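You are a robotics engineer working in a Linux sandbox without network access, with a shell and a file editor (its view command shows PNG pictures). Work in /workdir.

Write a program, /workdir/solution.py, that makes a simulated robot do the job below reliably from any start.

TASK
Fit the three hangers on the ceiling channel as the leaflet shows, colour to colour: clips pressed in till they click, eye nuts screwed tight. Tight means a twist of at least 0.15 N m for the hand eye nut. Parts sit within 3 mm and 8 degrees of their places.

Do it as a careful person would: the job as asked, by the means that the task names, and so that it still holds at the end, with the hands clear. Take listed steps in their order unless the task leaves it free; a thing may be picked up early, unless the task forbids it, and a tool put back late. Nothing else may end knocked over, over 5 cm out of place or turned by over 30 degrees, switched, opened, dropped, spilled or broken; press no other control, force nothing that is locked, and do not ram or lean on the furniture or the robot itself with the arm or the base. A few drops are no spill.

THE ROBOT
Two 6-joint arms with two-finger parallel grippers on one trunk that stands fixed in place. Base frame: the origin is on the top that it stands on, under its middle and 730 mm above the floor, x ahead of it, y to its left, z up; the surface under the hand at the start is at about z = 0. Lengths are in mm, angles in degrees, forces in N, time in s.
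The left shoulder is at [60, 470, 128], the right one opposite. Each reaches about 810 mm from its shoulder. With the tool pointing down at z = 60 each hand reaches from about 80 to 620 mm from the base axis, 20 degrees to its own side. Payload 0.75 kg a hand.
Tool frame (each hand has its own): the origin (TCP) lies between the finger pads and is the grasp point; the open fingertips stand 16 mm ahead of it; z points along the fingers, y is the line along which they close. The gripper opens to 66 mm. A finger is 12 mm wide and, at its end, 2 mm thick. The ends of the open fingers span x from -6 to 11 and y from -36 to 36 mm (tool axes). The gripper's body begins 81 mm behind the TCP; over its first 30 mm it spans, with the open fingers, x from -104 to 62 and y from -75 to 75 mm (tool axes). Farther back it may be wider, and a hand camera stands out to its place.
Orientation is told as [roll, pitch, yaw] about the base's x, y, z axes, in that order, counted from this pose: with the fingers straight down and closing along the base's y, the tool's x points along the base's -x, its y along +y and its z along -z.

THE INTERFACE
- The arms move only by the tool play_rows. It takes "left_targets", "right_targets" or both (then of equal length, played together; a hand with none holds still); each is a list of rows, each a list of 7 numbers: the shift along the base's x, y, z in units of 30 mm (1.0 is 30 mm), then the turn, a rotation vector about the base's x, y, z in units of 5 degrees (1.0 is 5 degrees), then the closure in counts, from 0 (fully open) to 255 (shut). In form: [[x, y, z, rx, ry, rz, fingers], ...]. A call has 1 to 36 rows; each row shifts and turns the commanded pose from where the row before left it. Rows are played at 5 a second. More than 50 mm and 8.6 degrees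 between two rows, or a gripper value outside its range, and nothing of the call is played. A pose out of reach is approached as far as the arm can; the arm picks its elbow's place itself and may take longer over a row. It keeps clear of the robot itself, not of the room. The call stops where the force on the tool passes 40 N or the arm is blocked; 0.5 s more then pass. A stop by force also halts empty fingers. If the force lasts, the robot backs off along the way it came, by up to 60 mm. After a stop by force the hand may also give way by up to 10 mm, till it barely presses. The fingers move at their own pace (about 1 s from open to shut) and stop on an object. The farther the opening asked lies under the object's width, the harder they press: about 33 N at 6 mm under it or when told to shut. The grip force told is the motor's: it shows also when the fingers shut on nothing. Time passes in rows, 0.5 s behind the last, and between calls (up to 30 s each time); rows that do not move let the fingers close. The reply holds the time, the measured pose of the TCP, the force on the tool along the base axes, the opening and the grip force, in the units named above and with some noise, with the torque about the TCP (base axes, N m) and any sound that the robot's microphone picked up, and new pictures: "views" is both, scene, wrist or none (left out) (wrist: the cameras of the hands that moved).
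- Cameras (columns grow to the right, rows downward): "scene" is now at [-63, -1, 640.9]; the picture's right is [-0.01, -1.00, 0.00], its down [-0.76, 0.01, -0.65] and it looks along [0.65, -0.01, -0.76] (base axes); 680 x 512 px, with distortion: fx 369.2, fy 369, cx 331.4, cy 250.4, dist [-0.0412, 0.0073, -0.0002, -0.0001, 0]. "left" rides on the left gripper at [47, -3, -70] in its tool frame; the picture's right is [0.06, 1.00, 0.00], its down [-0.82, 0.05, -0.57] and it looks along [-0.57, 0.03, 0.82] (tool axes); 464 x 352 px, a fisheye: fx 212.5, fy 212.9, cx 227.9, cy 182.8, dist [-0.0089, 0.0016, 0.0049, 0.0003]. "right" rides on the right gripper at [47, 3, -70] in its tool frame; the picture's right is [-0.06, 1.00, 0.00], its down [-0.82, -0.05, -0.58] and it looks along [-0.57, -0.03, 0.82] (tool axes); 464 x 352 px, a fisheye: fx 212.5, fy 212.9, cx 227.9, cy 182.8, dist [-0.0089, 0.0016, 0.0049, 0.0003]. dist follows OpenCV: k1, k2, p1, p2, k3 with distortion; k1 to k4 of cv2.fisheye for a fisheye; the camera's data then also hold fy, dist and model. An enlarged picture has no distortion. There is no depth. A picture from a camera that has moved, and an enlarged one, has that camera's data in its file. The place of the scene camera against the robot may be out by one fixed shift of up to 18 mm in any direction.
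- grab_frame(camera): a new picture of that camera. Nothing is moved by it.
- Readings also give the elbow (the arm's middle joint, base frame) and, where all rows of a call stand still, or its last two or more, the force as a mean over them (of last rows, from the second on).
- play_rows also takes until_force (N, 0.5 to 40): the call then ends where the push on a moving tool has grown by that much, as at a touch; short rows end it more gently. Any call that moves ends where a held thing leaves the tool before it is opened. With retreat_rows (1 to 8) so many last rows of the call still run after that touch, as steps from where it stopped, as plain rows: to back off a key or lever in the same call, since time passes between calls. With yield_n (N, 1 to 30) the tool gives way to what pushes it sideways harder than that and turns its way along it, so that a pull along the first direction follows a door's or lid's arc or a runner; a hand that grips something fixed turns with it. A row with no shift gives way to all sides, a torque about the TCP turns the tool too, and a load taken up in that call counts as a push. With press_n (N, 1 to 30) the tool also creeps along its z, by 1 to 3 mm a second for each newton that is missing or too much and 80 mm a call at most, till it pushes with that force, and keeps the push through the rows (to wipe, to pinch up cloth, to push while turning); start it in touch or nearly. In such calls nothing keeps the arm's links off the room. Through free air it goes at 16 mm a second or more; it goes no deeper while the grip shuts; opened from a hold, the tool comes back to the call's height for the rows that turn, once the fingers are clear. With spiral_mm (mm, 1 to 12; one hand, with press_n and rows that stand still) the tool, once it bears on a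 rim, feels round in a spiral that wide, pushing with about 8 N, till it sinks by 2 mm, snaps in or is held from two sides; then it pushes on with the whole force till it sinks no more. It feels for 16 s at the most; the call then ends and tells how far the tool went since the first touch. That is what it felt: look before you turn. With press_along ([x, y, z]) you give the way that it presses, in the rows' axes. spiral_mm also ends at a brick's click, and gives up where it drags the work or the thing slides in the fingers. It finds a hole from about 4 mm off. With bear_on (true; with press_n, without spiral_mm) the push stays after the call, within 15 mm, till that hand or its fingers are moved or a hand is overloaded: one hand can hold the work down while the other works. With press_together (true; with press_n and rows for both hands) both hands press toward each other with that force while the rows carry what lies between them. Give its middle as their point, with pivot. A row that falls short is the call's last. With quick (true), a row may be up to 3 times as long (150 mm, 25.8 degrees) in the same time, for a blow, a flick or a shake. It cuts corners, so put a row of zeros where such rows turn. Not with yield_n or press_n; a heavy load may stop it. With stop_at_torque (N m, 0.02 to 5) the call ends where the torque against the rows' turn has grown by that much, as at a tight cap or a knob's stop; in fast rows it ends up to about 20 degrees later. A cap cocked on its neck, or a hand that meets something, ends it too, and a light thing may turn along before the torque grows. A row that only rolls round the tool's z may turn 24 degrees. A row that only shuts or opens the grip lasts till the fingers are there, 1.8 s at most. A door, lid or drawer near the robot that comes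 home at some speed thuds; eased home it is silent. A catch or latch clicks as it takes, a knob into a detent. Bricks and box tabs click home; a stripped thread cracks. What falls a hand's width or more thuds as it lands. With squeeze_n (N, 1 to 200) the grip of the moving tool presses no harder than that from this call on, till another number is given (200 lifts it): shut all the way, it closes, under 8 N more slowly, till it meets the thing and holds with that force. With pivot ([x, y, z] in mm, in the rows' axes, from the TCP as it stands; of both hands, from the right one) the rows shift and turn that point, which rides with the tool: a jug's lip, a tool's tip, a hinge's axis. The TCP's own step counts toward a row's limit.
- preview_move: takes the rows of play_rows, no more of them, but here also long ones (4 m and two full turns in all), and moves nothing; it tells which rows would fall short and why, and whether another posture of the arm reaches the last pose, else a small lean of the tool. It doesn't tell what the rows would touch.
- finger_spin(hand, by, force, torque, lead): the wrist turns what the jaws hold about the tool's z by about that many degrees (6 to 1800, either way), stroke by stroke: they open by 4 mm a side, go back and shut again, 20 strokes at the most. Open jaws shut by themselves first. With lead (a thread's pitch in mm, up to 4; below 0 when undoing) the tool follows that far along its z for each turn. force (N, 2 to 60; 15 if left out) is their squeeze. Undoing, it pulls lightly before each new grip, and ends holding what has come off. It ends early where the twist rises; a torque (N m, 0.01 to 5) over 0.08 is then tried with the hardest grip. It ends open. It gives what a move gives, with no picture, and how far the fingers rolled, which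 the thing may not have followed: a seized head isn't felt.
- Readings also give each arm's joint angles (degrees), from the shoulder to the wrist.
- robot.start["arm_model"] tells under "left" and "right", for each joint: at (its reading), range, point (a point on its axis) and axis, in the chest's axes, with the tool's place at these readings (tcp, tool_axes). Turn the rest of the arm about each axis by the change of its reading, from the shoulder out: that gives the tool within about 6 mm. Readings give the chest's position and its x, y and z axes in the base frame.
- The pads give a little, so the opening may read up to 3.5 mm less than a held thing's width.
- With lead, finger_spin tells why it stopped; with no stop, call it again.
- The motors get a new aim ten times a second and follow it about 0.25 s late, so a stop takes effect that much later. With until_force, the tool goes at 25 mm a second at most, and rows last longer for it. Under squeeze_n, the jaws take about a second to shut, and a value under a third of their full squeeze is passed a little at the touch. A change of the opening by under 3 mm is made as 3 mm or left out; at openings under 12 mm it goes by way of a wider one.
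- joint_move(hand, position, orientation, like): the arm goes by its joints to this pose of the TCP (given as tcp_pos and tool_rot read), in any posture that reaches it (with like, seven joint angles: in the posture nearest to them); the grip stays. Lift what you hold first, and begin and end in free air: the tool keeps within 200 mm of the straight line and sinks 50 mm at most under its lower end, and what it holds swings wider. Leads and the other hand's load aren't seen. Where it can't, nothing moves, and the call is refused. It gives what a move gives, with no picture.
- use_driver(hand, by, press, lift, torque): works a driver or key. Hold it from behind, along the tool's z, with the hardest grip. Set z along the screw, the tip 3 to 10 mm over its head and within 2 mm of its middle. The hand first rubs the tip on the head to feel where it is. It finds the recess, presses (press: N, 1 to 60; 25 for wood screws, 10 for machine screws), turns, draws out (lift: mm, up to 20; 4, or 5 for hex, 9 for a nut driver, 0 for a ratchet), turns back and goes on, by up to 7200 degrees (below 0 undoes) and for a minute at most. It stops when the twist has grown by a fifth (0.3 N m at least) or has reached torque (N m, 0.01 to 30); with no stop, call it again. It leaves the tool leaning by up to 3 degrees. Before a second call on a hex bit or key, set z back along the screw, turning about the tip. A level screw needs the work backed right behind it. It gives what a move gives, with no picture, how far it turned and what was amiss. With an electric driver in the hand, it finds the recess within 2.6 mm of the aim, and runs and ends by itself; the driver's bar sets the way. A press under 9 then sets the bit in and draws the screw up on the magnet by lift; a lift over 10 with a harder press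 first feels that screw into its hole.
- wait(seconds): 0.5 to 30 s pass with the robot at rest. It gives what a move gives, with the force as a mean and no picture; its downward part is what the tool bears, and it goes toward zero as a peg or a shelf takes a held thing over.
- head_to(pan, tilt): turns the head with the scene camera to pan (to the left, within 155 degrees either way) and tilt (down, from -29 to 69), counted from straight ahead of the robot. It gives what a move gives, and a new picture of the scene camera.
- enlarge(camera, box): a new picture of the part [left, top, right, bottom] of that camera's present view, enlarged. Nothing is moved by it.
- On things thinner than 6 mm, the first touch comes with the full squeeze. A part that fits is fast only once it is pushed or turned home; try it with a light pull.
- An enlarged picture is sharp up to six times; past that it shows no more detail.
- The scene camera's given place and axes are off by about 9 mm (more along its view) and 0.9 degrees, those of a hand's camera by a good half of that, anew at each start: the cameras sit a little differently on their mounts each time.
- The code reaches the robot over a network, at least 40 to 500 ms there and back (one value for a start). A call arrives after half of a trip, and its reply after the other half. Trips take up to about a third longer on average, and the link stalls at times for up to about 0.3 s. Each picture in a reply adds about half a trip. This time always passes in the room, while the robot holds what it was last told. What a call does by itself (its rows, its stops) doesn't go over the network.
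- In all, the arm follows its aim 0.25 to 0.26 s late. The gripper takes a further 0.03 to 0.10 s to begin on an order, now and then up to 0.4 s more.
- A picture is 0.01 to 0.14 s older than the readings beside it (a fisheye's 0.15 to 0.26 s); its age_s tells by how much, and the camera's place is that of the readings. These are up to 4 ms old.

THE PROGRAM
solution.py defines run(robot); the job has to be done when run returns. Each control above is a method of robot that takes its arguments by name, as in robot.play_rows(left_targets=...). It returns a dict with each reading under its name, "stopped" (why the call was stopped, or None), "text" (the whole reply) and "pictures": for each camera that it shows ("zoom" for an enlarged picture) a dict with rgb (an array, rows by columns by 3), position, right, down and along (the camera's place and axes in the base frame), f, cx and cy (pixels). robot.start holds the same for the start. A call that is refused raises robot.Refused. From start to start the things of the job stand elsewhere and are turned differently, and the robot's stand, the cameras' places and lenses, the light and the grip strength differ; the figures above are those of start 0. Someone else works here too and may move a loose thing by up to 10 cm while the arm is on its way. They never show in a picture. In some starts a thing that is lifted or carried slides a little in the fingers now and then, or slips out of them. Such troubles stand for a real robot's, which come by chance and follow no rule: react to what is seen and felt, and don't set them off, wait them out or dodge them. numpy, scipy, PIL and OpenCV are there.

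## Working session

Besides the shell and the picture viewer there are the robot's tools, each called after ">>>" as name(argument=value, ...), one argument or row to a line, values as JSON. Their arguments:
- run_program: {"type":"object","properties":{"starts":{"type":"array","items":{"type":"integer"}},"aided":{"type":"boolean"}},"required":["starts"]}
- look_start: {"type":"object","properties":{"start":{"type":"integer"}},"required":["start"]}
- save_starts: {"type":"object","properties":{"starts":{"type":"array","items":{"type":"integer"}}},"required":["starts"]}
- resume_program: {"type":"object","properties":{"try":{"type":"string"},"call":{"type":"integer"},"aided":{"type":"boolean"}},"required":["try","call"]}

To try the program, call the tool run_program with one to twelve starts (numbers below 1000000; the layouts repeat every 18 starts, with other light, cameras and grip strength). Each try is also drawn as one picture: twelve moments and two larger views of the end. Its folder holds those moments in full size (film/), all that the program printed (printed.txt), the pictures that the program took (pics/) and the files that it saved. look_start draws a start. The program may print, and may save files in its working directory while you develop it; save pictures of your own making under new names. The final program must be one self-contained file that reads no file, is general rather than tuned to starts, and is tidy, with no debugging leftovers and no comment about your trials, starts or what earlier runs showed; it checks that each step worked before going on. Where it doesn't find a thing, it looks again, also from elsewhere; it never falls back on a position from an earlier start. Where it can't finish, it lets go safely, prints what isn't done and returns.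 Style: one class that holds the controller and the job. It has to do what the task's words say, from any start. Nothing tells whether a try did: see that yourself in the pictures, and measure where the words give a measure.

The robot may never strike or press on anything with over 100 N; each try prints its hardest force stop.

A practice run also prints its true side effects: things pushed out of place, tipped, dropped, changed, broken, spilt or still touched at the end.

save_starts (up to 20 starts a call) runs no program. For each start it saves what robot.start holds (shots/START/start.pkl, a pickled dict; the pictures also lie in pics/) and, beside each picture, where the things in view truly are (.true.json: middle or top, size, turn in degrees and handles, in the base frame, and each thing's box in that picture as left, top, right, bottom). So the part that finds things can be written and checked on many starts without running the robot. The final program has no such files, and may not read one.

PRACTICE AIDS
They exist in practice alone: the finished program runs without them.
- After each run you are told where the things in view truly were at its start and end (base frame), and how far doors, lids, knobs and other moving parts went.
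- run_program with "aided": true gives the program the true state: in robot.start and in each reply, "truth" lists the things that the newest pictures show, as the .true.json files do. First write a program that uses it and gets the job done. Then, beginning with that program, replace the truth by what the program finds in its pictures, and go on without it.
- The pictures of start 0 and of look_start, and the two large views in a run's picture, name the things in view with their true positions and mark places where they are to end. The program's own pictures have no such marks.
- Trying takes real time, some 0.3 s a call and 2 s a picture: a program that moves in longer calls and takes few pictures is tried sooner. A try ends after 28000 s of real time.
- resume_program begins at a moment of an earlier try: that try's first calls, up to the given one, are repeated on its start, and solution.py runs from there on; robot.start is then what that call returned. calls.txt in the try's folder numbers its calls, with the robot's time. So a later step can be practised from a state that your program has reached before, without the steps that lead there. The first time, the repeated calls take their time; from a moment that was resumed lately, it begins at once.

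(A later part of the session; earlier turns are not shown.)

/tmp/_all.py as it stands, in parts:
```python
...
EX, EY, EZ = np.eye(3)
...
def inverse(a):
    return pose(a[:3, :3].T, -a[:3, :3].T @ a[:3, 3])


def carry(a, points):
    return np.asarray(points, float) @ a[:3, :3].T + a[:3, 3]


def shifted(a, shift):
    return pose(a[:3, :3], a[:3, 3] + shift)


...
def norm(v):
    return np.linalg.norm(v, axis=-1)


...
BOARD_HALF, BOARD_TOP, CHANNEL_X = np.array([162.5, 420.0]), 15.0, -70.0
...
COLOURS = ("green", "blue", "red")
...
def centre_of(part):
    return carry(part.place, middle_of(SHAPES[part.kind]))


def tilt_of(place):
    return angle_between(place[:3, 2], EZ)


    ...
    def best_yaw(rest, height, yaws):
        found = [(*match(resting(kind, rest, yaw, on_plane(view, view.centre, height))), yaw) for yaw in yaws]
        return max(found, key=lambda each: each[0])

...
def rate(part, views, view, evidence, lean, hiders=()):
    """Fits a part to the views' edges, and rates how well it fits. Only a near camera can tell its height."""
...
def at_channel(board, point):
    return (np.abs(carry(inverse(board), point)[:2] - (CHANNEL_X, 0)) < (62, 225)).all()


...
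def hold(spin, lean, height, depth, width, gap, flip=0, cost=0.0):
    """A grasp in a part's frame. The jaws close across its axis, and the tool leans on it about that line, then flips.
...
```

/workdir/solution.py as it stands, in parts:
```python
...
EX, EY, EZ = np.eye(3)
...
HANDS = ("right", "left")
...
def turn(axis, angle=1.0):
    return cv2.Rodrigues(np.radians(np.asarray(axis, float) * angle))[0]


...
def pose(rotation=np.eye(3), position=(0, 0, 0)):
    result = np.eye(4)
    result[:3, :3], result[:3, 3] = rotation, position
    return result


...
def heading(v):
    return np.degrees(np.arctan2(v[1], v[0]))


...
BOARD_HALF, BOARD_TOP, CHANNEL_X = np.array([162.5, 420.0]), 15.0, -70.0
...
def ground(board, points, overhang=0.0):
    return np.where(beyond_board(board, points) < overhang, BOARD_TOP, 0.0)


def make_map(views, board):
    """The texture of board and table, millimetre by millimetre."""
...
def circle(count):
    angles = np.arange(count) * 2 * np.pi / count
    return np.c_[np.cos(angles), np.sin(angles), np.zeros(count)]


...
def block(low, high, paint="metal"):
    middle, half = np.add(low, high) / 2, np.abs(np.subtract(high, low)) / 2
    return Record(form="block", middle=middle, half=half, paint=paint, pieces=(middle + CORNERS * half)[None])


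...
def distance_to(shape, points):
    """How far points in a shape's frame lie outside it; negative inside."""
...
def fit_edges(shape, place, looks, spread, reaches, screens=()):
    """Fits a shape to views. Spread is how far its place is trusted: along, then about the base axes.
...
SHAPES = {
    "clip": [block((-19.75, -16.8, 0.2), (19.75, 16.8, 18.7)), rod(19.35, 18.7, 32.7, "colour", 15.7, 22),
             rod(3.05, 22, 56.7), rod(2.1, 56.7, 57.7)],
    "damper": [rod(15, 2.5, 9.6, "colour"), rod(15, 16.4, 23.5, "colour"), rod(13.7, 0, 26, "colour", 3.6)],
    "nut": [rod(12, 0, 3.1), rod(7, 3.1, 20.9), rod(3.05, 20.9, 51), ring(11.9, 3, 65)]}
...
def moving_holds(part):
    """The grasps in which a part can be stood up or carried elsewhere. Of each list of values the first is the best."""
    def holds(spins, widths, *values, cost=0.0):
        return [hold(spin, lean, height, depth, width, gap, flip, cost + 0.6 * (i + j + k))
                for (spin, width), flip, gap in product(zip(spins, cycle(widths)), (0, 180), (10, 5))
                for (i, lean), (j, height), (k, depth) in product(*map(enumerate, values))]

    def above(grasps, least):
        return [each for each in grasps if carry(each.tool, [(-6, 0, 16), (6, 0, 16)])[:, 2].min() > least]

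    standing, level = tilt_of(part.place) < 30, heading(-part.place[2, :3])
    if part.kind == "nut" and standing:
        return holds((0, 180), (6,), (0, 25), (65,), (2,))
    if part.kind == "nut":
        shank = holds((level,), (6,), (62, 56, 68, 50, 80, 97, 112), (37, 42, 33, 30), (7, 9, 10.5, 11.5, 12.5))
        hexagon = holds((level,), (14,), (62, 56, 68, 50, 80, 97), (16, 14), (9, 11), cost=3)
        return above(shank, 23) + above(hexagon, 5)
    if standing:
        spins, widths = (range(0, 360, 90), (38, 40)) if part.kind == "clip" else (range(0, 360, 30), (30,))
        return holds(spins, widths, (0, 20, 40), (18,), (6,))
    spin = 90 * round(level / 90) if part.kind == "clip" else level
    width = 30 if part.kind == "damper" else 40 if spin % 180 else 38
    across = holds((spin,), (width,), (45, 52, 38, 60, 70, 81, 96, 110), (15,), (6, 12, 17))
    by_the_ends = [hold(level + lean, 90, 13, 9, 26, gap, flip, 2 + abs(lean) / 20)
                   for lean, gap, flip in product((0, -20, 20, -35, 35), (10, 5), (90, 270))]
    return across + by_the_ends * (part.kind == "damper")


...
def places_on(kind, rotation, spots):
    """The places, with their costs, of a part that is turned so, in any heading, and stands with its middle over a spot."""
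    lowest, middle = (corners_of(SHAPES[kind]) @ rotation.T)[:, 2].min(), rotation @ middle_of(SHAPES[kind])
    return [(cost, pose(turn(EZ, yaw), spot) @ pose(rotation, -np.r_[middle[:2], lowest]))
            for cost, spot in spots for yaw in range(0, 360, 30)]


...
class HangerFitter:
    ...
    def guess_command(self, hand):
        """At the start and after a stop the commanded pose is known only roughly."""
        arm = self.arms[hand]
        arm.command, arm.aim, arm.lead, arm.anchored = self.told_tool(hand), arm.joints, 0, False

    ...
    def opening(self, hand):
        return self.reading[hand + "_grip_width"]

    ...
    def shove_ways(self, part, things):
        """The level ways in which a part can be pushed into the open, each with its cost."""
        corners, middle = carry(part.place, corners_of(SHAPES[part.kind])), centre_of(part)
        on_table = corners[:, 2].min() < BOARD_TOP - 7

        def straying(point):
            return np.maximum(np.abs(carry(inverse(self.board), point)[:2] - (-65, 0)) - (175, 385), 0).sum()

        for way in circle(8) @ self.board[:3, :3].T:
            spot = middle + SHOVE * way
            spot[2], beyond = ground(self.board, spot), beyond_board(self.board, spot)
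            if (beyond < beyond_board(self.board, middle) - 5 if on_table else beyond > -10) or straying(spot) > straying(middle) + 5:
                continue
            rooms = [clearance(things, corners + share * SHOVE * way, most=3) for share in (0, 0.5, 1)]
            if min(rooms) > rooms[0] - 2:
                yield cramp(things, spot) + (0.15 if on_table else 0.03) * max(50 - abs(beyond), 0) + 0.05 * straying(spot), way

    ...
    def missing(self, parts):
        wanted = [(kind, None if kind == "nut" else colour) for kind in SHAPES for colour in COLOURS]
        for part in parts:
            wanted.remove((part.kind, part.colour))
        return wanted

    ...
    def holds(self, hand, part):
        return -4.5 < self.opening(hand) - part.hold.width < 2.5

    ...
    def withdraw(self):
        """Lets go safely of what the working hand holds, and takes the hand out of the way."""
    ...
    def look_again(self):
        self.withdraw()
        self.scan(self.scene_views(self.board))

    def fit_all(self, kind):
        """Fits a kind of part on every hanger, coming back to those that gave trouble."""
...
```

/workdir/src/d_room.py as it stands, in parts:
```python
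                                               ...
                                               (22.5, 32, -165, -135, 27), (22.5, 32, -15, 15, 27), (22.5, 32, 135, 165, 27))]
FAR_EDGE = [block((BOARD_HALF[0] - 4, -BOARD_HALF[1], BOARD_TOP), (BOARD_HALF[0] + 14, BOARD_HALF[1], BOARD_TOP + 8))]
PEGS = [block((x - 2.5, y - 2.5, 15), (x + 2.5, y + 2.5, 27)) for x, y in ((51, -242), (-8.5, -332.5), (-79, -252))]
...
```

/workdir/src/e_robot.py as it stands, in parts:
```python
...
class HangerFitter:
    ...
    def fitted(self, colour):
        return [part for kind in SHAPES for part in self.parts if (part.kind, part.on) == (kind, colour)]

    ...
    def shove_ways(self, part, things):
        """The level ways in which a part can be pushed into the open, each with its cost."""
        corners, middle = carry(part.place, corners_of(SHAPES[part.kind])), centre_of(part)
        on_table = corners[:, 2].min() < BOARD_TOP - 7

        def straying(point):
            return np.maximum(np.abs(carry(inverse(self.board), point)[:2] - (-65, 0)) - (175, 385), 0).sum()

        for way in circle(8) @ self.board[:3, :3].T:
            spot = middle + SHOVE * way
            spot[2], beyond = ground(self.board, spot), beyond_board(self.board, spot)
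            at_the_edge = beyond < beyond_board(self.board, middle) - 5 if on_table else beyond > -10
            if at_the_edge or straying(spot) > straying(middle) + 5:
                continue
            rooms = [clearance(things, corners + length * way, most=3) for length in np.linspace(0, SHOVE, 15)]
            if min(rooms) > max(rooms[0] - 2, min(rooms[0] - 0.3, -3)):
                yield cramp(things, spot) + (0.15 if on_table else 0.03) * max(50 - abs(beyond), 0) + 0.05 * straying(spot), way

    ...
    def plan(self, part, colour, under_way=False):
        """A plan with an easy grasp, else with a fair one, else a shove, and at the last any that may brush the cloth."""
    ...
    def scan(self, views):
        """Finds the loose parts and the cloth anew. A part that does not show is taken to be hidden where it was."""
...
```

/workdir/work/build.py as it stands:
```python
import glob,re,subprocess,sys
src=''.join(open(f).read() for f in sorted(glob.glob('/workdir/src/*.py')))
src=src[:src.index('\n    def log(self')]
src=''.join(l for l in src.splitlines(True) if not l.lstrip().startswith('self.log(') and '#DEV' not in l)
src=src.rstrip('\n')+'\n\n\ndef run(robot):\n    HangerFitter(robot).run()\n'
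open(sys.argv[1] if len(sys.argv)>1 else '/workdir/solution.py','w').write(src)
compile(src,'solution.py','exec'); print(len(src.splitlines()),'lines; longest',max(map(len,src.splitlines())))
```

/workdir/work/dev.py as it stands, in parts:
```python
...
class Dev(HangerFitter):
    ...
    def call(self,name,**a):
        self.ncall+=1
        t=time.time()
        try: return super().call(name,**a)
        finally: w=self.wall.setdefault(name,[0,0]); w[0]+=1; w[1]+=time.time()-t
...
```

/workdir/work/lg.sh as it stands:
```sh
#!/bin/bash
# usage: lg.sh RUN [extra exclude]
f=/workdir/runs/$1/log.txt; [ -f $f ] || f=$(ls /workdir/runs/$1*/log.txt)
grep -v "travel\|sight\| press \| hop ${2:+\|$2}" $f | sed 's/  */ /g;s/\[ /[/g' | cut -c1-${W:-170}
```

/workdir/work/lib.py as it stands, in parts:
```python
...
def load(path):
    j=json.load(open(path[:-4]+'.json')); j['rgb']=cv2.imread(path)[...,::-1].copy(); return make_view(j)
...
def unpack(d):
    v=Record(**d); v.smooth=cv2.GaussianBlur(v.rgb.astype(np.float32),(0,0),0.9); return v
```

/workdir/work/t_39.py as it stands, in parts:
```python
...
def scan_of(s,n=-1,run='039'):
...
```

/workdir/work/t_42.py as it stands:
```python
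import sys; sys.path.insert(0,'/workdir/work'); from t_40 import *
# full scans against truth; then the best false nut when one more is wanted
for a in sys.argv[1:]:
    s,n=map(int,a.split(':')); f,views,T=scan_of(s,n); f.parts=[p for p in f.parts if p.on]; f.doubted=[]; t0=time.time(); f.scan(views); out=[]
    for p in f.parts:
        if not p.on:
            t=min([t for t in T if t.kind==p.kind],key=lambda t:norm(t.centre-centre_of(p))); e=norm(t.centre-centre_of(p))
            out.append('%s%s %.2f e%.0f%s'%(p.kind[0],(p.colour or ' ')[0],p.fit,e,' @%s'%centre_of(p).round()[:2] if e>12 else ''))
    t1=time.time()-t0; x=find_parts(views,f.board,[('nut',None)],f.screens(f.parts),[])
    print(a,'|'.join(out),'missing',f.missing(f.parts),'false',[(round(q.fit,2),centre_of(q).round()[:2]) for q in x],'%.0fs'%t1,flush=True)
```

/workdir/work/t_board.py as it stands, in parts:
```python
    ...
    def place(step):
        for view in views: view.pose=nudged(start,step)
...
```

```bash
cd /workdir && cat > work/t_43.py <<'EOF'
import sys; sys.path.insert(0,'/workdir/work'); from t_40 import *
for a in sys.argv[1:]:
    s,n=map(int,a.split(':')); f,views,T=scan_of(s,n); f.parts=[p for p in f.parts if p.on]; f.doubted=[]; f.scan(views)
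    lines=[]; f.log=lambda *a: lines.append(a)
    for p in f.parts:
        if not p.on and abs(carry(inverse(f.board),centre_of(p))[0]-CHANNEL_X)<42 and at_channel(f.board,centre_of(p)):
            t=min([t for t in T if t.kind==p.kind],key=lambda t:norm(t.centre-centre_of(p))); p.place=shifted(p.place,t.centre-centre_of(p))
            c=p.colour or [c for c in COLOURS if len(f.fitted(c))==2][0]; t0=time.time(); pl=f.plan(p,c)
            print(a,p.kind,c,centre_of(p).round(),'tilt %d'%tilt_of(p.place),'NONE' if pl is None else ' '.join(map(str,lines[-1][3:]))+' depth %.0f'%-(inverse(pl.hold.tool)[:3,3]@-EZ),'%.0fs'%(time.time()-t0),flush=True)
EOF
python3 work/t_43.py 1:15 5:12 7:14 > /tmp/a.txt 2>&1 & python3 work/t_43.py 2:6 3:5 1:3; wait; cat /tmp/a.txt; ls shots; grep -n "truth" runs/039_start{1,2,3,5,7}/log.txt | awk '{print $1,$2,$3}' | awk '$2==304&&/start2/||$2==300&&/start3/||/737/||/775/||/783/'
```

```text
2:6 damper blue [ 288. -279.   31.] tilt 87 stage 2 right 8.2 6.6 [ 41.  -2. 128.  -2.  52. -47.] [38. 27. 86. -2. 67. 10.] [ 424. -178.   30.] w 26 depth 20 2s
3:5 damper green [250. -24.  31.] tilt 83 stage 2 left 6.3 6.7 [-72.  38.  68.   7.  73.  17.] [-52.  26.  89.   7.  65.   6.] [355. 118.  30.] w 26 depth 20 1s
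1:3 clip green [302. -28.  49.] tilt 43 NONE 3s
1:3 clip blue [286.  19.  53.] tilt 61 stage 1 left 1.0 3.1 [-67.  45.  55.  10.  94.  36.] [-66.  40.  80. -53.  60. 103.] [153. -74.  -0.] w 38 depth 24 0s
1:15 nut green [ 300. -248.   30.] tilt 103 shove 3 right 13.7 [ 44.  -1. 128.   0.  54.  74.] [ 35. -35.   0.] [ 272. -267.   36.] depth 16 4s
1:15 nut green [ 270. -123.   36.] tilt 86 stage 2 right 6.0 8.5 [ 67.  15. 108. -12.  55.  82.] [ 78.  22. 102.   1.  46.  -4.] [147. -43.  12.] w 14 depth 7 2s
5:12 nut green [304. -28.  32.] tilt 112 stage 1 right 8.1 5.4 [ 46.  54.  51.  37. 100.  57.] [  23.   26.  116.   97.   57. -139.] [ 412. -133.   15.] w 6 depth 26 3s
7:14 nut green [266. -50.  37.] tilt 93 stage 1 right 9.9 7.5 [ 82.  23. 106. -57.  53. -69.] [  55.   20.  116.   56.   66. -130.] [132. -92.   0.] w 6 depth 37 5s
7:14 nut green [ 304. -144.   32.] tilt 113 stage 1 right 6.2 4.6 [ 41.  43.  72.  25. 103.  33.] [  25.   25.  118.  101.   54. -140.] [ 412. -127.   15.] w 6 depth 25 1s
0
1
10
11
12
13
14
15
16
17
2
3
4
5
6
7
8
9
runs/039_start1/log.txt:157: 257 737.8
runs/039_start1/log.txt:475: 737 2059.7
runs/039_start2/log.txt:203: 304 690.8
runs/039_start3/log.txt:194: 300 764.6
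runs/039_start5/log.txt:499: 775 1582.6
runs/039_start7/log.txt:503: 783 1670.2
```

```bash
cd /workdir && cat > work/devres.py <<'EOF'
import sys; sys.path.insert(0,'/workdir/work')
from dev import *
CASES={2059.7:(1,15,'nut'),690.8:(2,6,'damper'),764.6:(3,6,'damper'),1582.6:(5,12,'nut'),1670.2:(7,14,'nut')}
class Cleared(BaseException): pass
class Res(Dev):
    def choose(self,kind,colour):
        lodged=[p for p in self.parts if p.kind==kind and not p.on and at_channel(self.board,centre_of(p)) and abs(carry(inverse(self.board),centre_of(p))[0]-CHANNEL_X)<45]
        if not lodged and not any(k==kind for k,c in self.missing(self.parts)): raise Cleared
        return super().choose(kind,colour)
def run(robot):
    s,n,kind=CASES[min(CASES,key=lambda t:abs(t-robot.start['t']))]
    f=Res(Record(start=pickle.load(open(f'/workdir/shots/{s}/start.pkl','rb')))); f.robot=robot; f.call('wait',seconds=0.5)
    for h in HANDS: f.guess_command(h); f.arms[h].closure=int(round(255*(1-min(f.opening(h)/66,1))))
    d,parts,v,_=pickle.load(open(f'/workdir/runs/039_start{s}/scan{n:02d}.pkl','rb'))
    for k in ('board','seats','floor','scene','fixtures'): setattr(f,k,d[k])
    f.chart=make_map([unpack(x) for x in pickle.load(open(f'/workdir/runs/039_start{s}/scan01.pkl','rb'))[2]],f.board)
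    f.parts=[p for p in parts if p.on]
    for p in f.parts: p.tight=True
    try: f.look_again(); f.fit_all(kind)
    except Cleared: print('CLEARED')
    except Setback as e: print('FAILED',e)
    f.withdraw()
EOF
cp work/devres.py solution.py
```

```text
(no output)
```

>>> resume_program(
  try="039_start2",
  call=304,
)

```text
start 2: the program ran to its end; ended at 871 s after 60 calls; force stops 0; side effects: none; picture: runs/040_start2/film.png
truly, at the start (base frame, mm): rubber damper middle [407.0, -266.0, 28.0], turned 152.0 degrees; rubber damper middle [377.0, 94.0, 28.0], turned -40.0 degrees; rubber damper middle [435.0, 99.0, 28.0], turned -80.0 degrees; hanger clip middle [115.0, 184.0, 29.0], turned 73.0 degrees; hand eye nut middle [220.0, -364.0, 22.0], turned -147.0 degrees; hanger clip middle [437.0, 284.0, 36.0], turned 103.0 degrees; hand eye nut middle [383.0, -358.0, 22.0], turned -75.0 degrees; hanger clip middle [444.0, 157.0, 36.0], turned 28.0 degrees; hand eye nut middle [474.0, -321.0, 22.0], turned -165.0 degrees; orange work t-shirt middle [542.0, 449.0, 44.0], its own corners (two of the hem, then the upper outer ends) [[550.0, 355.0, 4.0], [523.0, 459.0, 2.0], [671.0, 368.0, 12.0], [483.0, 380.0, 1.0]], the middle of its top edge [574.0, 559.0, 4.0], 12% lying open; ceiling channel middle [278.0, -93.0, 24.0], turned -90.0 degrees; hanger kit board middle [348.0, -93.0, 14.0], turned -90.0 degrees
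truly, at the end (base frame, mm): rubber damper middle [353.0, 44.0, 28.0], turned -7.0 degrees; rubber damper middle [135.0, -104.0, 14.0], turned -60.0 degrees; rubber damper middle [435.0, 99.0, 28.0], turned -81.0 degrees; hanger clip middle [278.0, 17.0, 46.0], turned 90.0 degrees; hand eye nut middle [220.0, -364.0, 22.0], turned -147.0 degrees; hanger clip middle [278.0, -93.0, 46.0], turned 90.0 degrees; hand eye nut middle [383.0, -358.0, 22.0], turned -75.0 degrees; hanger clip middle [278.0, -203.0, 46.0], turned 90.0 degrees; hand eye nut middle [474.0, -321.0, 22.0], turned -165.0 degrees; orange work t-shirt middle [542.0, 449.0, 44.0], its own corners (two of the hem, then the upper outer ends) [[550.0, 355.0, 4.0], [523.0, 459.0, 2.0], [671.0, 368.0, 12.0], [483.0, 380.0, 1.0]], the middle of its top edge [574.0, 559.0, 4.0], 12% lying open
blue damper: the damper does not show between the fingers as it should
CLEARED
```

>>> resume_program(
  try="039_start3",
  call=300,
)

```text
start 3: the program ran to its end; ended at 1530 s after 297 calls; force stops 0; side effects: none; picture: runs/041_start3/film.png
truly, at the start (base frame, mm): rubber damper middle [419.0, -141.0, 28.0], turned 61.0 degrees; rubber damper middle [382.0, -235.0, 28.0], turned 75.0 degrees; rubber damper middle [436.0, -63.0, 28.0], turned -15.0 degrees; hanger clip middle [199.0, -44.0, 36.0], turned 32.0 degrees; hand eye nut middle [223.0, -103.0, 22.0], turned -20.0 degrees; hanger clip middle [427.0, 236.0, 36.0], turned -172.0 degrees; hand eye nut middle [390.0, -320.0, 22.0], turned 79.0 degrees; hanger clip middle [447.0, 151.0, 36.0], turned -135.0 degrees; hand eye nut middle [342.0, -366.0, 22.0], turned 112.0 degrees; orange work t-shirt middle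 [542.0, 449.0, 44.0], its own corners (two of the hem, then the upper outer ends) [[550.0, 355.0, 4.0], [523.0, 459.0, 2.0], [671.0, 368.0, 12.0], [483.0, 380.0, 1.0]], the middle of its top edge [574.0, 559.0, 4.0], 12% lying open; ceiling channel middle [278.0, -93.0, 24.0], turned -90.0 degrees; hanger kit board middle [348.0, -93.0, 14.0], turned -90.0 degrees
truly, at the end (base frame, mm): rubber damper middle [280.0, -25.0, 36.0], turned 72.0 degrees; rubber damper middle [279.0, -93.0, 52.0], turned 51.0 degrees; rubber damper middle [278.0, -203.0, 52.0], turned -21.0 degrees; hanger clip middle [279.0, 18.0, 46.0], turned 90.0 degrees; hand eye nut middle [222.0, -103.0, 22.0], turned -20.0 degrees; hanger clip middle [279.0, -92.0, 46.0], turned 89.0 degrees; hand eye nut middle [390.0, -320.0, 22.0], turned 79.0 degrees; hanger clip middle [279.0, -202.0, 46.0], turned -90.0 degrees; hand eye nut middle [342.0, -366.0, 22.0], turned 112.0 degrees; orange work t-shirt middle [542.0, 449.0, 44.0], its own corners (two of the hem, then the upper outer ends) [[550.0, 355.0, 4.0], [523.0, 459.0, 2.0], [671.0, 368.0, 12.0], [483.0, 380.0, 1.0]], the middle of its top edge [574.0, 559.0, 4.0], 12% lying open
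green damper: the arm does not get where it is sent
green damper: no damper is to be seen where a hand can take it
green damper: no damper is to be seen where a hand can take it
green damper: no damper is to be seen where a hand can take it
green damper: no damper is to be seen where a hand can take it
green damper: no damper is to be seen where a hand can take it
green damper: no damper is to be seen where a hand can take it
FAILED not every damper could be fitted
```

```bash
cd /workdir && cp work/good_038.py solution.py; ls runs | tail -3
```

```text
039_start8
040_start2
041_start3
```

```bash
cd /workdir && W=170 bash work/lg.sh 041_start3 "search\|attempt\|height\|down" | sed 's/nut None[^;]*;//g' | head -42; W=170 bash work/lg.sh 040_start2 | sed 's/nut None[^;]*;//g' | head
```

```text
 7 795.3 scan damper red [411. -56.] 88 0.67; damper blue [251. -9.] 35 0.47;    
 7 795.3 plan damper blue stage 1 right 1.6 3.6 [66. 27. 86. 5. 58. -27.] [26. 19. 114. 65. 45. -113.] [394. -156. 15.] w 30 
 27 874.1 inspect damper [-9.38 1.55 16.62] tilt 31.8 fit 0.49 o001
 27 874.1 plan damper blue stage 1 right 0.6 2.8 [62. 24. 88. 11. 56. -34.] [52. 8. 138. 76. 44. -132.] [114. -121. 0.] w 30 
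 32 883.0 inspect damper [0.3 -0.4 0.08] tilt 32.0 fit 0.47 o002
 32 883.0 plan damper blue stage 1 right 0.1 2.5 [62. 25. 88. 11. 56. -33.] [22. 24. 108. 64. 50. -114.] [394. -156. 15.] w 30 
 39 901.5 closed 28.6 5.7 [0.86 0.38 -0.73 -0.26 -0.26 -0.11] 
 43 908.3 grip damper [-0.15 0.34 0.07 0.21 0.4 -0.21] 0.69 o003
 49 921.8 plan damper blue stage 0 right 0.0 1.3 [39. 28. 85. 4. 67. -111.] [58. 20. 94. 4. 66. -122.] [254. -86. 39.] w 30 
 54 930.0 inspect damper [0.78 0.09 0.69] tilt 0.1 fit 0.80 o004
 54 930.0 plan damper blue stage 0 right 0.0 1.3 [39. 28. 85. 3. 67. -121.] [58. 20. 94. 4. 66. -102.] [254. -86. 39.] w 30 
 63 953.2 closed 27.7 7.4 [0.14 0.22 0.29 0.1 0.04 -0.06] 
 67 959.7 grip damper [-0.37 0.39 0.79 0.19 0.47 -0. ] 0.79 o005
 68 959.7 hanger 1 [-0.35 -0.08 1.43 -0.02 -0.23 -0.76] 0.86 o006
 79 983.3 hanger 2 [-0.71 -0.34 0.69 -0.03 0.01 -0.49] 0.58 o007
 79 983.3 DONE damper blue @951
 98 1015.5 plan damper green stage 1 right 0.6 2.9 [56. 5. 138. 68. 38. -118.] [78. 29. 102. -4. 93. -9.] [114. -191. 0.] w 30 
 98 1015.5 plan damper green stage 2 right 11.3 10.3 [77. 23. 101. -41. 50. 105.] [66. 30. 92. 19. 90. -147.] [107. -110. 15.] w 26 
 103 1033.0 inspect damper [0.2 0.51 3.4 ] tilt 59.7 fit 0.39 o011
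 103 1033.0 plan damper None shove 3 right 14.4 [76. 25. 93. -25. 59. 90.] [46. 0. 0.] [226. -23. 36.] 
 108 1044.4 inspect damper [-0.43 -0.13 0.37] tilt 56.0 fit 0.46 o012
 108 1044.4 plan damper None shove 3 right 14.0 [76. 25. 93. -25. 59. 90.] [46. 0. 0.] [225. -23. 36.] 
 114 1066.2 SETBACK damper green the arm does not get where it is sent 
 124 1079.2 scan damper red [412. -56.] 0 0.71; damper green [254. -18.] 56 0.62;   nut None [366. -313.] 96 0.
 124 1079.2 SETBACK damper green no damper is to be seen where a hand can take it 
 131 1101.2 scan damper red [412. -56.] 0 0.69; damper green [254. -18.] 56 0.56;   nut None [366. -313.] 96 0.
 131 1101.2 plan damper red stage 0 right 0.0 1.2 [46. 45. 54. 3. 80. -14.] [50. 4. 116. 3. 59. -10.] [254. -195. 39.] w 30 
 136 1129.3 inspect damper [-1.64 -0.59 1.72] tilt 0.1 fit 0.69 o013
 136 1129.3 plan damper red stage 0 right 0.0 1.1 [46. 45. 55. 3. 80. -22.] [50. 4. 116. 3. 59. -10.] [254. -195. 39.] w 30 
 143 1146.2 closed 29.0 5.5 [-0.22 0.24 -2.96 0.09 0.23 -0.03] 
 147 1152.6 grip damper [-0.84 0.36 2.89 0.21 0.21 0. ] 0.78 o014
 148 1152.6 hanger 1 [0.17 0.18 1.31 -0.07 0.18 0.07] 0.93 o015
 166 1192.7 hanger 2 [-0.31 -0.06 0.33 0.12 0.17 -0.09] 0.77 o016
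 166 1192.7 DONE damper red @1219
 166 1192.7 SETBACK damper green no damper is to be seen where a hand can take it 
 174 1203.4 scan damper green [254. -18.] 56 0.49;    @1250
 174 1203.4 SETBACK damper green no damper is to be seen where a hand can take it 
 181 1225.5 scan damper green [254. -18.] 56 0.42;    @1284
 181 1225.5 SETBACK damper green no damper is to be seen where a hand can take it 
 188 1246.4 scan damper green [254. -18.] 56 0.35;    @1317
 188 1246.4 SETBACK damper green no damper is to be seen where a hand can take it 
 195 1267.9 scan    @1348
 7 724.5 scan damper green [365. 17.] 0 0.73; damper red [447. 73.] 0 0.72; damper blue [286. -278.] 88 0.47;  nut None [487. -348.] 94 0.52
 7 724.5 plan damper blue stage 1 right 3.1 2.4 [22. 31. 90. 39. 69. 65.] [27. 29. 105. 75. 46. -117.] [430. -119. 15.] w 30 
 7 724.5 plan damper blue stage 2 right 4.4 6.6 [41. -2. 128. -1. 53. -47.] [38. 27. 86. -2. 67. 10.] [424. -178. 30.] w 26 
 27 801.7 inspect damper [2.3 -1.07 -3.43] tilt 88.4 fit 0.46 o001
 27 801.7 plan damper blue stage 1 right 5.1 2.1 [60. 30. 99. 22. 93. -158.] [104. 20. 119. -44. 70. -44.] [122. -154. 0.] w 30 
 27 801.7 plan damper blue stage 2 right 6.6 6.6 [43. 0. 125. 1. 56. -47.] [74. 3. 126. 1. 53. -46.] [139. -196. 15.] w 26 
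 34 817.7 closed 25.7 7.9 [-0.14 -0.82 0.82 0.06 -0.17 0.18] 
 38 823.6 grip damper [-1.34 0.36 1.72 -0.13 -0. 0.49] 0.39 o002
 38 823.6 SETBACK damper blue the damper does not show between the fingers as it should 
 49 840.9 set down [-2.78 -11.2 1.54 -2.96 0.35 -0.1 ] 
```

```bash
cd /workdir && cat > work/e6.py <<'EOF'
import sys; sys.path.insert(0,'/workdir/work'); from ed import *
sub(E,'''        on_table = corners[:, 2].min() < BOARD_TOP - 7
''','''        on_table = corners[:, 2].min() < BOARD_TOP - 7
        in_channel = distance_to(TROUGH, carry(inverse(self.board), corners)).min() < 0
''')
sub(E,'''        for way in circle(8) @ self.board[:3, :3].T:''','''        for way in (np.array([EY, -EY]) if in_channel else circle(8)) @ self.board[:3, :3].T:''')
sub(E,'''            if min(rooms) > max(rooms[0] - 2, min(rooms[0] - 0.3, -3)):''','''            if min(rooms) > rooms[0] - 2:''')
sub(R,'FAR_EDGE =','''TROUGH = [block((CHANNEL_X - 17, -180, 0), (CHANNEL_X + 17, 180, 28))]
FAR_EDGE =''')
sub(R,'''    across = holds((spin,), (width,), (45, 52, 38, 60, 70, 81, 96, 110), (15,), (6, 12, 17))
''','''    heights = (15, 21) if part.kind == "damper" else (15,)
    across = holds((spin,), (width,), (45, 52, 38, 60, 70, 81, 96, 110), heights, (6, 12, 17))
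''')
EOF
python3 work/e6.py && cat > work/t_44.py <<'EOF'
import sys; sys.path.insert(0,'/workdir/work'); from t_40 import *
f,views,T=scan_of(3,-1); f.parts=[p for p in f.parts if p.on]
v,shapes,_=pickle.load(open('/workdir/runs/041_start3/o012.pkl','rb'))
p=Record(kind='damper',colour='green',on=None,place=shapes[0][1]); f.parts.append(p); f.log=lambda *a: print(*a)
print(centre_of(p),tilt_of(p.place),heading(p.place[:3,2])); pl=f.plan(p,'green'); print(pl and pl.action)
EOF
python3 work/t_44.py; cp work/devres.py solution.py
```

```text
[250.86 -23.25  35.39] 56.01730552378303 177.518639339579
plan damper green stage 1 right 8.5 5.9 [ 72.  28.  84. -12.  65.  79.] [ 30.  21. 110.  64.  43.  73.] [ 394. -121.   15.] w 30
move
```

>>> resume_program(
  try="039_start7",
  call=783,
)

```text
start 7: the program ran to its end; ended at 1919 s after 77 calls; force stops 0; side effects: none; picture: runs/042_start7/film.png
truly, at the start (base frame, mm): rubber damper middle [464.0, -11.0, 28.0], turned -178.0 degrees; rubber damper middle [378.0, 109.0, 28.0], turned -174.0 degrees; rubber damper middle [434.0, -244.0, 28.0], turned -102.0 degrees; hanger clip middle [209.0, 76.0, 36.0], turned 91.0 degrees; hand eye nut middle [213.0, -274.0, 22.0], turned 153.0 degrees; hanger clip middle [456.0, 224.0, 36.0], turned 60.0 degrees; hand eye nut middle [453.0, -413.0, 22.0], turned -35.0 degrees; hanger clip middle [389.0, 213.0, 36.0], turned -69.0 degrees; hand eye nut middle [393.0, -363.0, 22.0], turned -90.0 degrees; orange work t-shirt middle [542.0, 449.0, 44.0], its own corners (two of the hem, then the upper outer ends) [[550.0, 355.0, 4.0], [523.0, 459.0, 2.0], [671.0, 368.0, 12.0], [483.0, 380.0, 1.0]], the middle of its top edge [574.0, 559.0,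 4.0], 12% lying open
truly, at the end (base frame, mm): rubber damper middle [277.0, 16.0, 52.0], turned -74.0 degrees; rubber damper middle [278.0, -94.0, 52.0], turned 37.0 degrees; rubber damper middle [277.0, -203.0, 52.0], turned -83.0 degrees; hanger clip middle [278.0, 17.0, 46.0], turned 90.0 degrees; hand eye nut middle [415.0, -131.0, 22.0], turned -156.0 degrees; hanger clip middle [278.0, -93.0, 46.0], turned 90.0 degrees; hand eye nut middle [454.0, -413.0, 22.0], turned -35.0 degrees; hanger clip middle [278.0, -203.0, 46.0], turned 90.0 degrees; hand eye nut middle [128.0, -121.0, 7.0], turned 69.0 degrees; orange work t-shirt middle [542.0, 449.0, 44.0], its own corners (two of the hem, then the upper outer ends) [[550.0, 355.0, 4.0], [523.0, 459.0, 2.0], [671.0, 368.0, 12.0], [483.0, 380.0, 1.0]], the middle of its top edge [574.0, 559.0, 4.0], 12% lying open
green nut: the nut has slipped out of the fingers
CLEARED
```

>>> resume_program(
  try="039_start5",
  call=775,
)

```text
start 5: the program ran to its end; ended at 1767 s after 58 calls; force stops 0; side effects: none; picture: runs/043_start5/film.png
truly, at the start (base frame, mm): rubber damper middle [431.0, -197.0, 28.0], turned 150.0 degrees; rubber damper middle [468.0, -141.0, 28.0], turned -35.0 degrees; rubber damper middle [365.0, -52.0, 28.0], turned -4.0 degrees; hanger clip middle [183.0, 153.0, 36.0], turned -113.0 degrees; hand eye nut middle [191.0, -363.0, 22.0], turned 4.0 degrees; hanger clip middle [365.0, 303.0, 36.0], turned -154.0 degrees; hand eye nut middle [325.0, -363.0, 22.0], turned 116.0 degrees; hanger clip middle [328.0, 197.0, 36.0], turned 155.0 degrees; hand eye nut middle [455.0, -347.0, 22.0], turned 138.0 degrees; orange work t-shirt middle [542.0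, 449.0, 44.0], its own corners (two of the hem, then the upper outer ends) [[550.0, 355.0, 4.0], [523.0, 459.0, 2.0], [671.0, 368.0, 12.0], [483.0, 380.0, 1.0]], the middle of its top edge [574.0, 559.0, 4.0], 12% lying open; ceiling channel middle [278.0, -93.0, 24.0], turned -90.0 degrees; hanger kit board middle [348.0, -93.0, 14.0], turned -90.0 degrees
truly, at the end (base frame, mm): rubber damper middle [277.0, 16.0, 52.0], turned -66.0 degrees; rubber damper middle [278.0, -94.0, 52.0], turned 115.0 degrees; rubber damper middle [278.0, -204.0, 52.0], turned -9.0 degrees; hanger clip middle [278.0, 17.0, 46.0], turned -90.0 degrees; hand eye nut middle [191.0, -363.0, 22.0], turned 4.0 degrees; hanger clip middle [278.0, -93.0, 46.0], turned 90.0 degrees; hand eye nut middle [418.0, -129.0, 55.0], turned 4.0 degrees; hanger clip middle [278.0, -203.0, 46.0], turned -91.0 degrees; hand eye nut middle [455.0, -347.0, 22.0], turned 138.0 degrees; orange work t-shirt middle [542.0, 449.0, 44.0], its own corners (two of the hem, then the upper outer ends) [[550.0, 355.0, 4.0], [523.0, 459.0, 2.0], [671.0, 368.0, 12.0], [483.0, 380.0, 1.0]], the middle of its top edge [574.0, 559.0, 4.0], 12% lying open
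CLEARED
```

```bash
cd /workdir && cp work/good_038.py solution.py; for r in 042 043; do echo == $r; W=150 bash work/lg.sh $r "search\|attempt\|height\|down\|twist\|plan" | sed 's/nut None//g' | head -24; done
```

```text
== 042
 7 1705.1 scan  [448. -413.] 95 0.55;  [309. -133.] 110 0.50;  [264. -49.] 97 0.47; @1766
 28 1792.0 inspect nut [1.82 -0.97 -6.93] tilt 96.4 fit 0.41 o001
 36 1816.8 closed 4.5 30.2 [-0.16 -0.05 -2.47 0.3 0.25 -0.48] 
 38 1823.5 STOPPED stopped in row 20 (right hand): the held thing left the tool; the commanded pose is now the measured one [-0.7, 1.1, 0.8] [-0.06, 0
 38 1823.5 SETBACK nut green the nut has slipped out of the fingers 
 48 1834.9 scan  [122. -121.] 92 0.64;  [448. -413.] 95 0.56;  [309. -133.] 110 0.50; @1919
 53 1867.4 inspect nut [-2.56 1.39 2.57] tilt 111.1 fit 0.44 o002
 61 1889.6 closed 4.5 30.1 [0.04 0.62 -0.11 -0.21 -0.43 0.59] 
 65 1897.2 grip nut [0.36 -0.1 0.81 0.01 2.56 -0.08] 0.82 o003
== 043
 7 1609.1 scan  [449. -353.] 97 0.58;  [185. -368.] 97 0.57;  [306. -28.] 112 0.48; @1586
 28 1684.7 inspect nut [-0.36 -0.31 0.66] tilt 112.7 fit 0.38 o001
 34 1705.1 inspect nut [-1.83 0.34 2.49] tilt 112.7 fit 0.45 o002
 45 1736.7 closed 4.4 32.9 [-0.6 -0.1 -1.31 -1.22 -0.6 0.37] 
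 50 1748.6 grip nut [-0.97 0.6 0.6 -0.04 -1.09 0.09] 0.83 o003
```

```bash
cd /workdir && grep -v "travel\|sight" runs/042_start7/log.txt | sed 's/  */ /g' | cut -c1-150 | tail -12; python3 work/build.py /tmp/s.py; awk 'length>128{print FILENAME": "FNR": "$0}' /tmp/s.py; python3 -m pyflakes /tmp/s.py 2>&1 | head; diff <(cat work/good_038.py) /tmp/s.py | grep -c '^[<>]'
```

```text
 58 1885.0 hop [-0.68 0.28 -1.76 -0.35 -0.07 0.09] [0.1, -0.5, 0.6] 
 59 1887.6 hop [-0.57 0.71 -0.33 -0.33 -0.15 0.68] [0.3, -0.3, 0.7] 
 61 1889.6 closed 4.5 30.1 [ 0.04 0.62 -0.11 -0.21 -0.43 0.59] 
 65 1897.2 grip nut [ 0.36 -0.1 0.81 0.01 2.56 -0.08] 0.82 o003
 67 1900.6 press 5 [ 407.35 -120.5 42.2 ] [0.0, 0.1, 0.0] 
 68 1901.6 press 5 [ 406.02 -122.39 36.95] [-1.1, -0.9, 3.3] 
 69 1902.6 press 5 [ 406.03 -122.78 36.25] [0.2, -1.8, 2.5] 
 70 1903.6 press 5 [ 405.68 -124.47 32.52] [-1.8, -0.9, 2.8] 
 71 1904.5 press 5 [ 406.18 -124.69 31.81] [-2.2, -1.3, 6.2] 
 72 1905.5 press 5 [ 406.08 -124.68 31.71] [0.2, 0.1, 4.8] 
 73 1906.5 press 0 [ 406.08 -124.79 31.7 ] [1.3, 2.0, 4.3] 
 73 1906.5 set down [-2.92 -5.12 -9.88 -1.5 1.33 -0.52] 
2092 lines; longest 132
/tmp/s.py: 706:         share, pixel, yaw = best_yaw(rest, ground(board, target, overhang) + rest[2], range(0, rest[3], 6 if kind == "nut" else 12))
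/tmp/s.py: 754:         parts.append(rate(Record(kind=kind, colour=colour, on=None, share=share, place=place), views, view, evidence, 10, hiders))
/tmp/s.py: 940:     return [np.array([(x * half, side * (opening / 2 + y * thick), z) for x in (-1, 1) for y in (0, 1) for z, half, thick in cuts])
/tmp/s.py: 1835:             drops = [Record(hand=hand, hold=grasp, place=place, cost=cost) for cost, place in places_on(part.kind, rotation, spots)]
/tmp/s.py: 1967:         fits = [fit_edges(SHAPES["nut"], part.place @ pose(turn(EZ, yaw)), [view], spread, reaches) for yaw in range(-75, 91, 15)]
python3.13: No module named pyflakes
208
```

```bash
cd /workdir && cat > work/e7.py <<'EOF'
import sys; sys.path.insert(0,'/workdir/work'); from ed import *
sub(P,'''        share, pixel, yaw = best_yaw(rest, ground(board, target, overhang) + rest[2], range(0, rest[3], 6 if kind == "nut" else 12))
''','''        yaws = range(0, rest[3], 6 if kind == "nut" else 12)
        share, pixel, yaw = best_yaw(rest, ground(board, target, overhang) + rest[2], yaws)
''')
sub(P,'''        parts.append(rate(Record(kind=kind, colour=colour, on=None, share=share, place=place), views, view, evidence, 10, hiders))
''','''        part = Record(kind=kind, colour=colour, on=None, share=share, place=place)
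        parts.append(rate(part, views, view, evidence, 10, hiders))
''')
sub(R,'''    return [np.array([(x * half, side * (opening / 2 + y * thick), z) for x in (-1, 1) for y in (0, 1) for z, half, thick in cuts])
''','''    return [np.array([(x * half, side * (opening / 2 + y * thick), z)
                      for x in (-1, 1) for y in (0, 1) for z, half, thick in cuts])
''')
sub(E,'''            drops = [Record(hand=hand, hold=grasp, place=place, cost=cost) for cost, place in places_on(part.kind, rotation, spots)]
''','''            drops = [Record(hand=hand, hold=grasp, place=place, cost=cost)
                     for cost, place in places_on(part.kind, rotation, spots)]
''')
sub(E,'''        fits = [fit_edges(SHAPES["nut"], part.place @ pose(turn(EZ, yaw)), [view], spread, reaches) for yaw in range(-75, 91, 15)]
''','''        fits = [fit_edges(SHAPES["nut"], part.place @ pose(turn(EZ, yaw)), [view], spread, reaches)
                for yaw in range(-75, 91, 15)]
''')
EOF
python3 work/e7.py && python3 work/build.py && python3 - <<'EOF'
import ast,re,collections,builtins
src=open('/workdir/solution.py').read(); t=ast.parse(src)
words=collections.Counter(re.findall(r'[A-Za-z_]\w*',src))
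for n in ast.walk(t):
    if isinstance(n,(ast.FunctionDef,ast.ClassDef)) and words[n.name]<2: print('unused def',n.name)
    if isinstance(n,ast.FunctionDef):
        st={x.id for x in ast.walk(n) if isinstance(x,ast.Name) and isinstance(x.ctx,ast.Store)}|{a.arg for a in n.args.args}
        ld={x.id for x in ast.walk(n) if isinstance(x,ast.Name) and isinstance(x.ctx,ast.Load)}
        u=st-ld-{'_','self'}
        if u: print(n.name,u)
for n in t.body:
    if isinstance(n,ast.Assign):
        for x in ast.walk(n):
            if isinstance(x,ast.Name) and isinstance(x.ctx,ast.Store) and words[x.id]<2: print('unused',x.id)
allst={x.id for x in ast.walk(t) if isinstance(x,ast.Name) and isinstance(x.ctx,ast.Store)}|{n.name for n in ast.walk(t) if isinstance(n,(ast.FunctionDef,ast.ClassDef))}|{a.arg for a in ast.walk(t) if isinstance(a,ast.arg)}|{(a.asname or a.name) for a in ast.walk(t) if isinstance(a,ast.alias)}|{h.name for h in ast.walk(t) if isinstance(h,ast.ExceptHandler)}
print('undefined',{x.id for x in ast.walk(t) if isinstance(x,ast.Name)}-allst-set(dir(builtins)))
EOF
sed -n 1,32p solution.py; grep -n "open(\|\.log(\|pickle\|truth" solution.py | grep -v np.log; cp solution.py work/cand_044.py; rm -rf work/src_044; cp -r src work/src_044; python3 work/t_42.py 5:12
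```

```text
2097 lines; longest 128
unused def __init__
undefined set()
"""Fits three acoustic hangers (clip, rubber damper, eye nut) on a ceiling channel."""
from functools import lru_cache
from itertools import cycle, islice, product
from types import SimpleNamespace as Record

import cv2
import numpy as np
from scipy.optimize import least_squares
from scipy.spatial.transform import Rotation

# Lengths are in mm and angles in degrees. A pose is a 4 x 4 matrix in the base frame.
EX, EY, EZ = np.eye(3)
DOWN = np.diag([-1.0, 1.0, -1.0])
HANDS = ("right", "left")


# ---------------------------------------------------------------- poses

def turn(axis, angle=1.0):
    return cv2.Rodrigues(np.radians(np.asarray(axis, float) * angle))[0]


def turn_vector(matrix):
    return np.degrees(Rotation.from_matrix(matrix).as_rotvec())


def pose(rotation=np.eye(3), position=(0, 0, 0)):
    result = np.eye(4)
    result[:3, :3], result[:3, 3] = rotation, position
    return result


5:12 n  0.58 e1|n  0.57 e2|n  0.48 e4 missing [] false [] 17s
```

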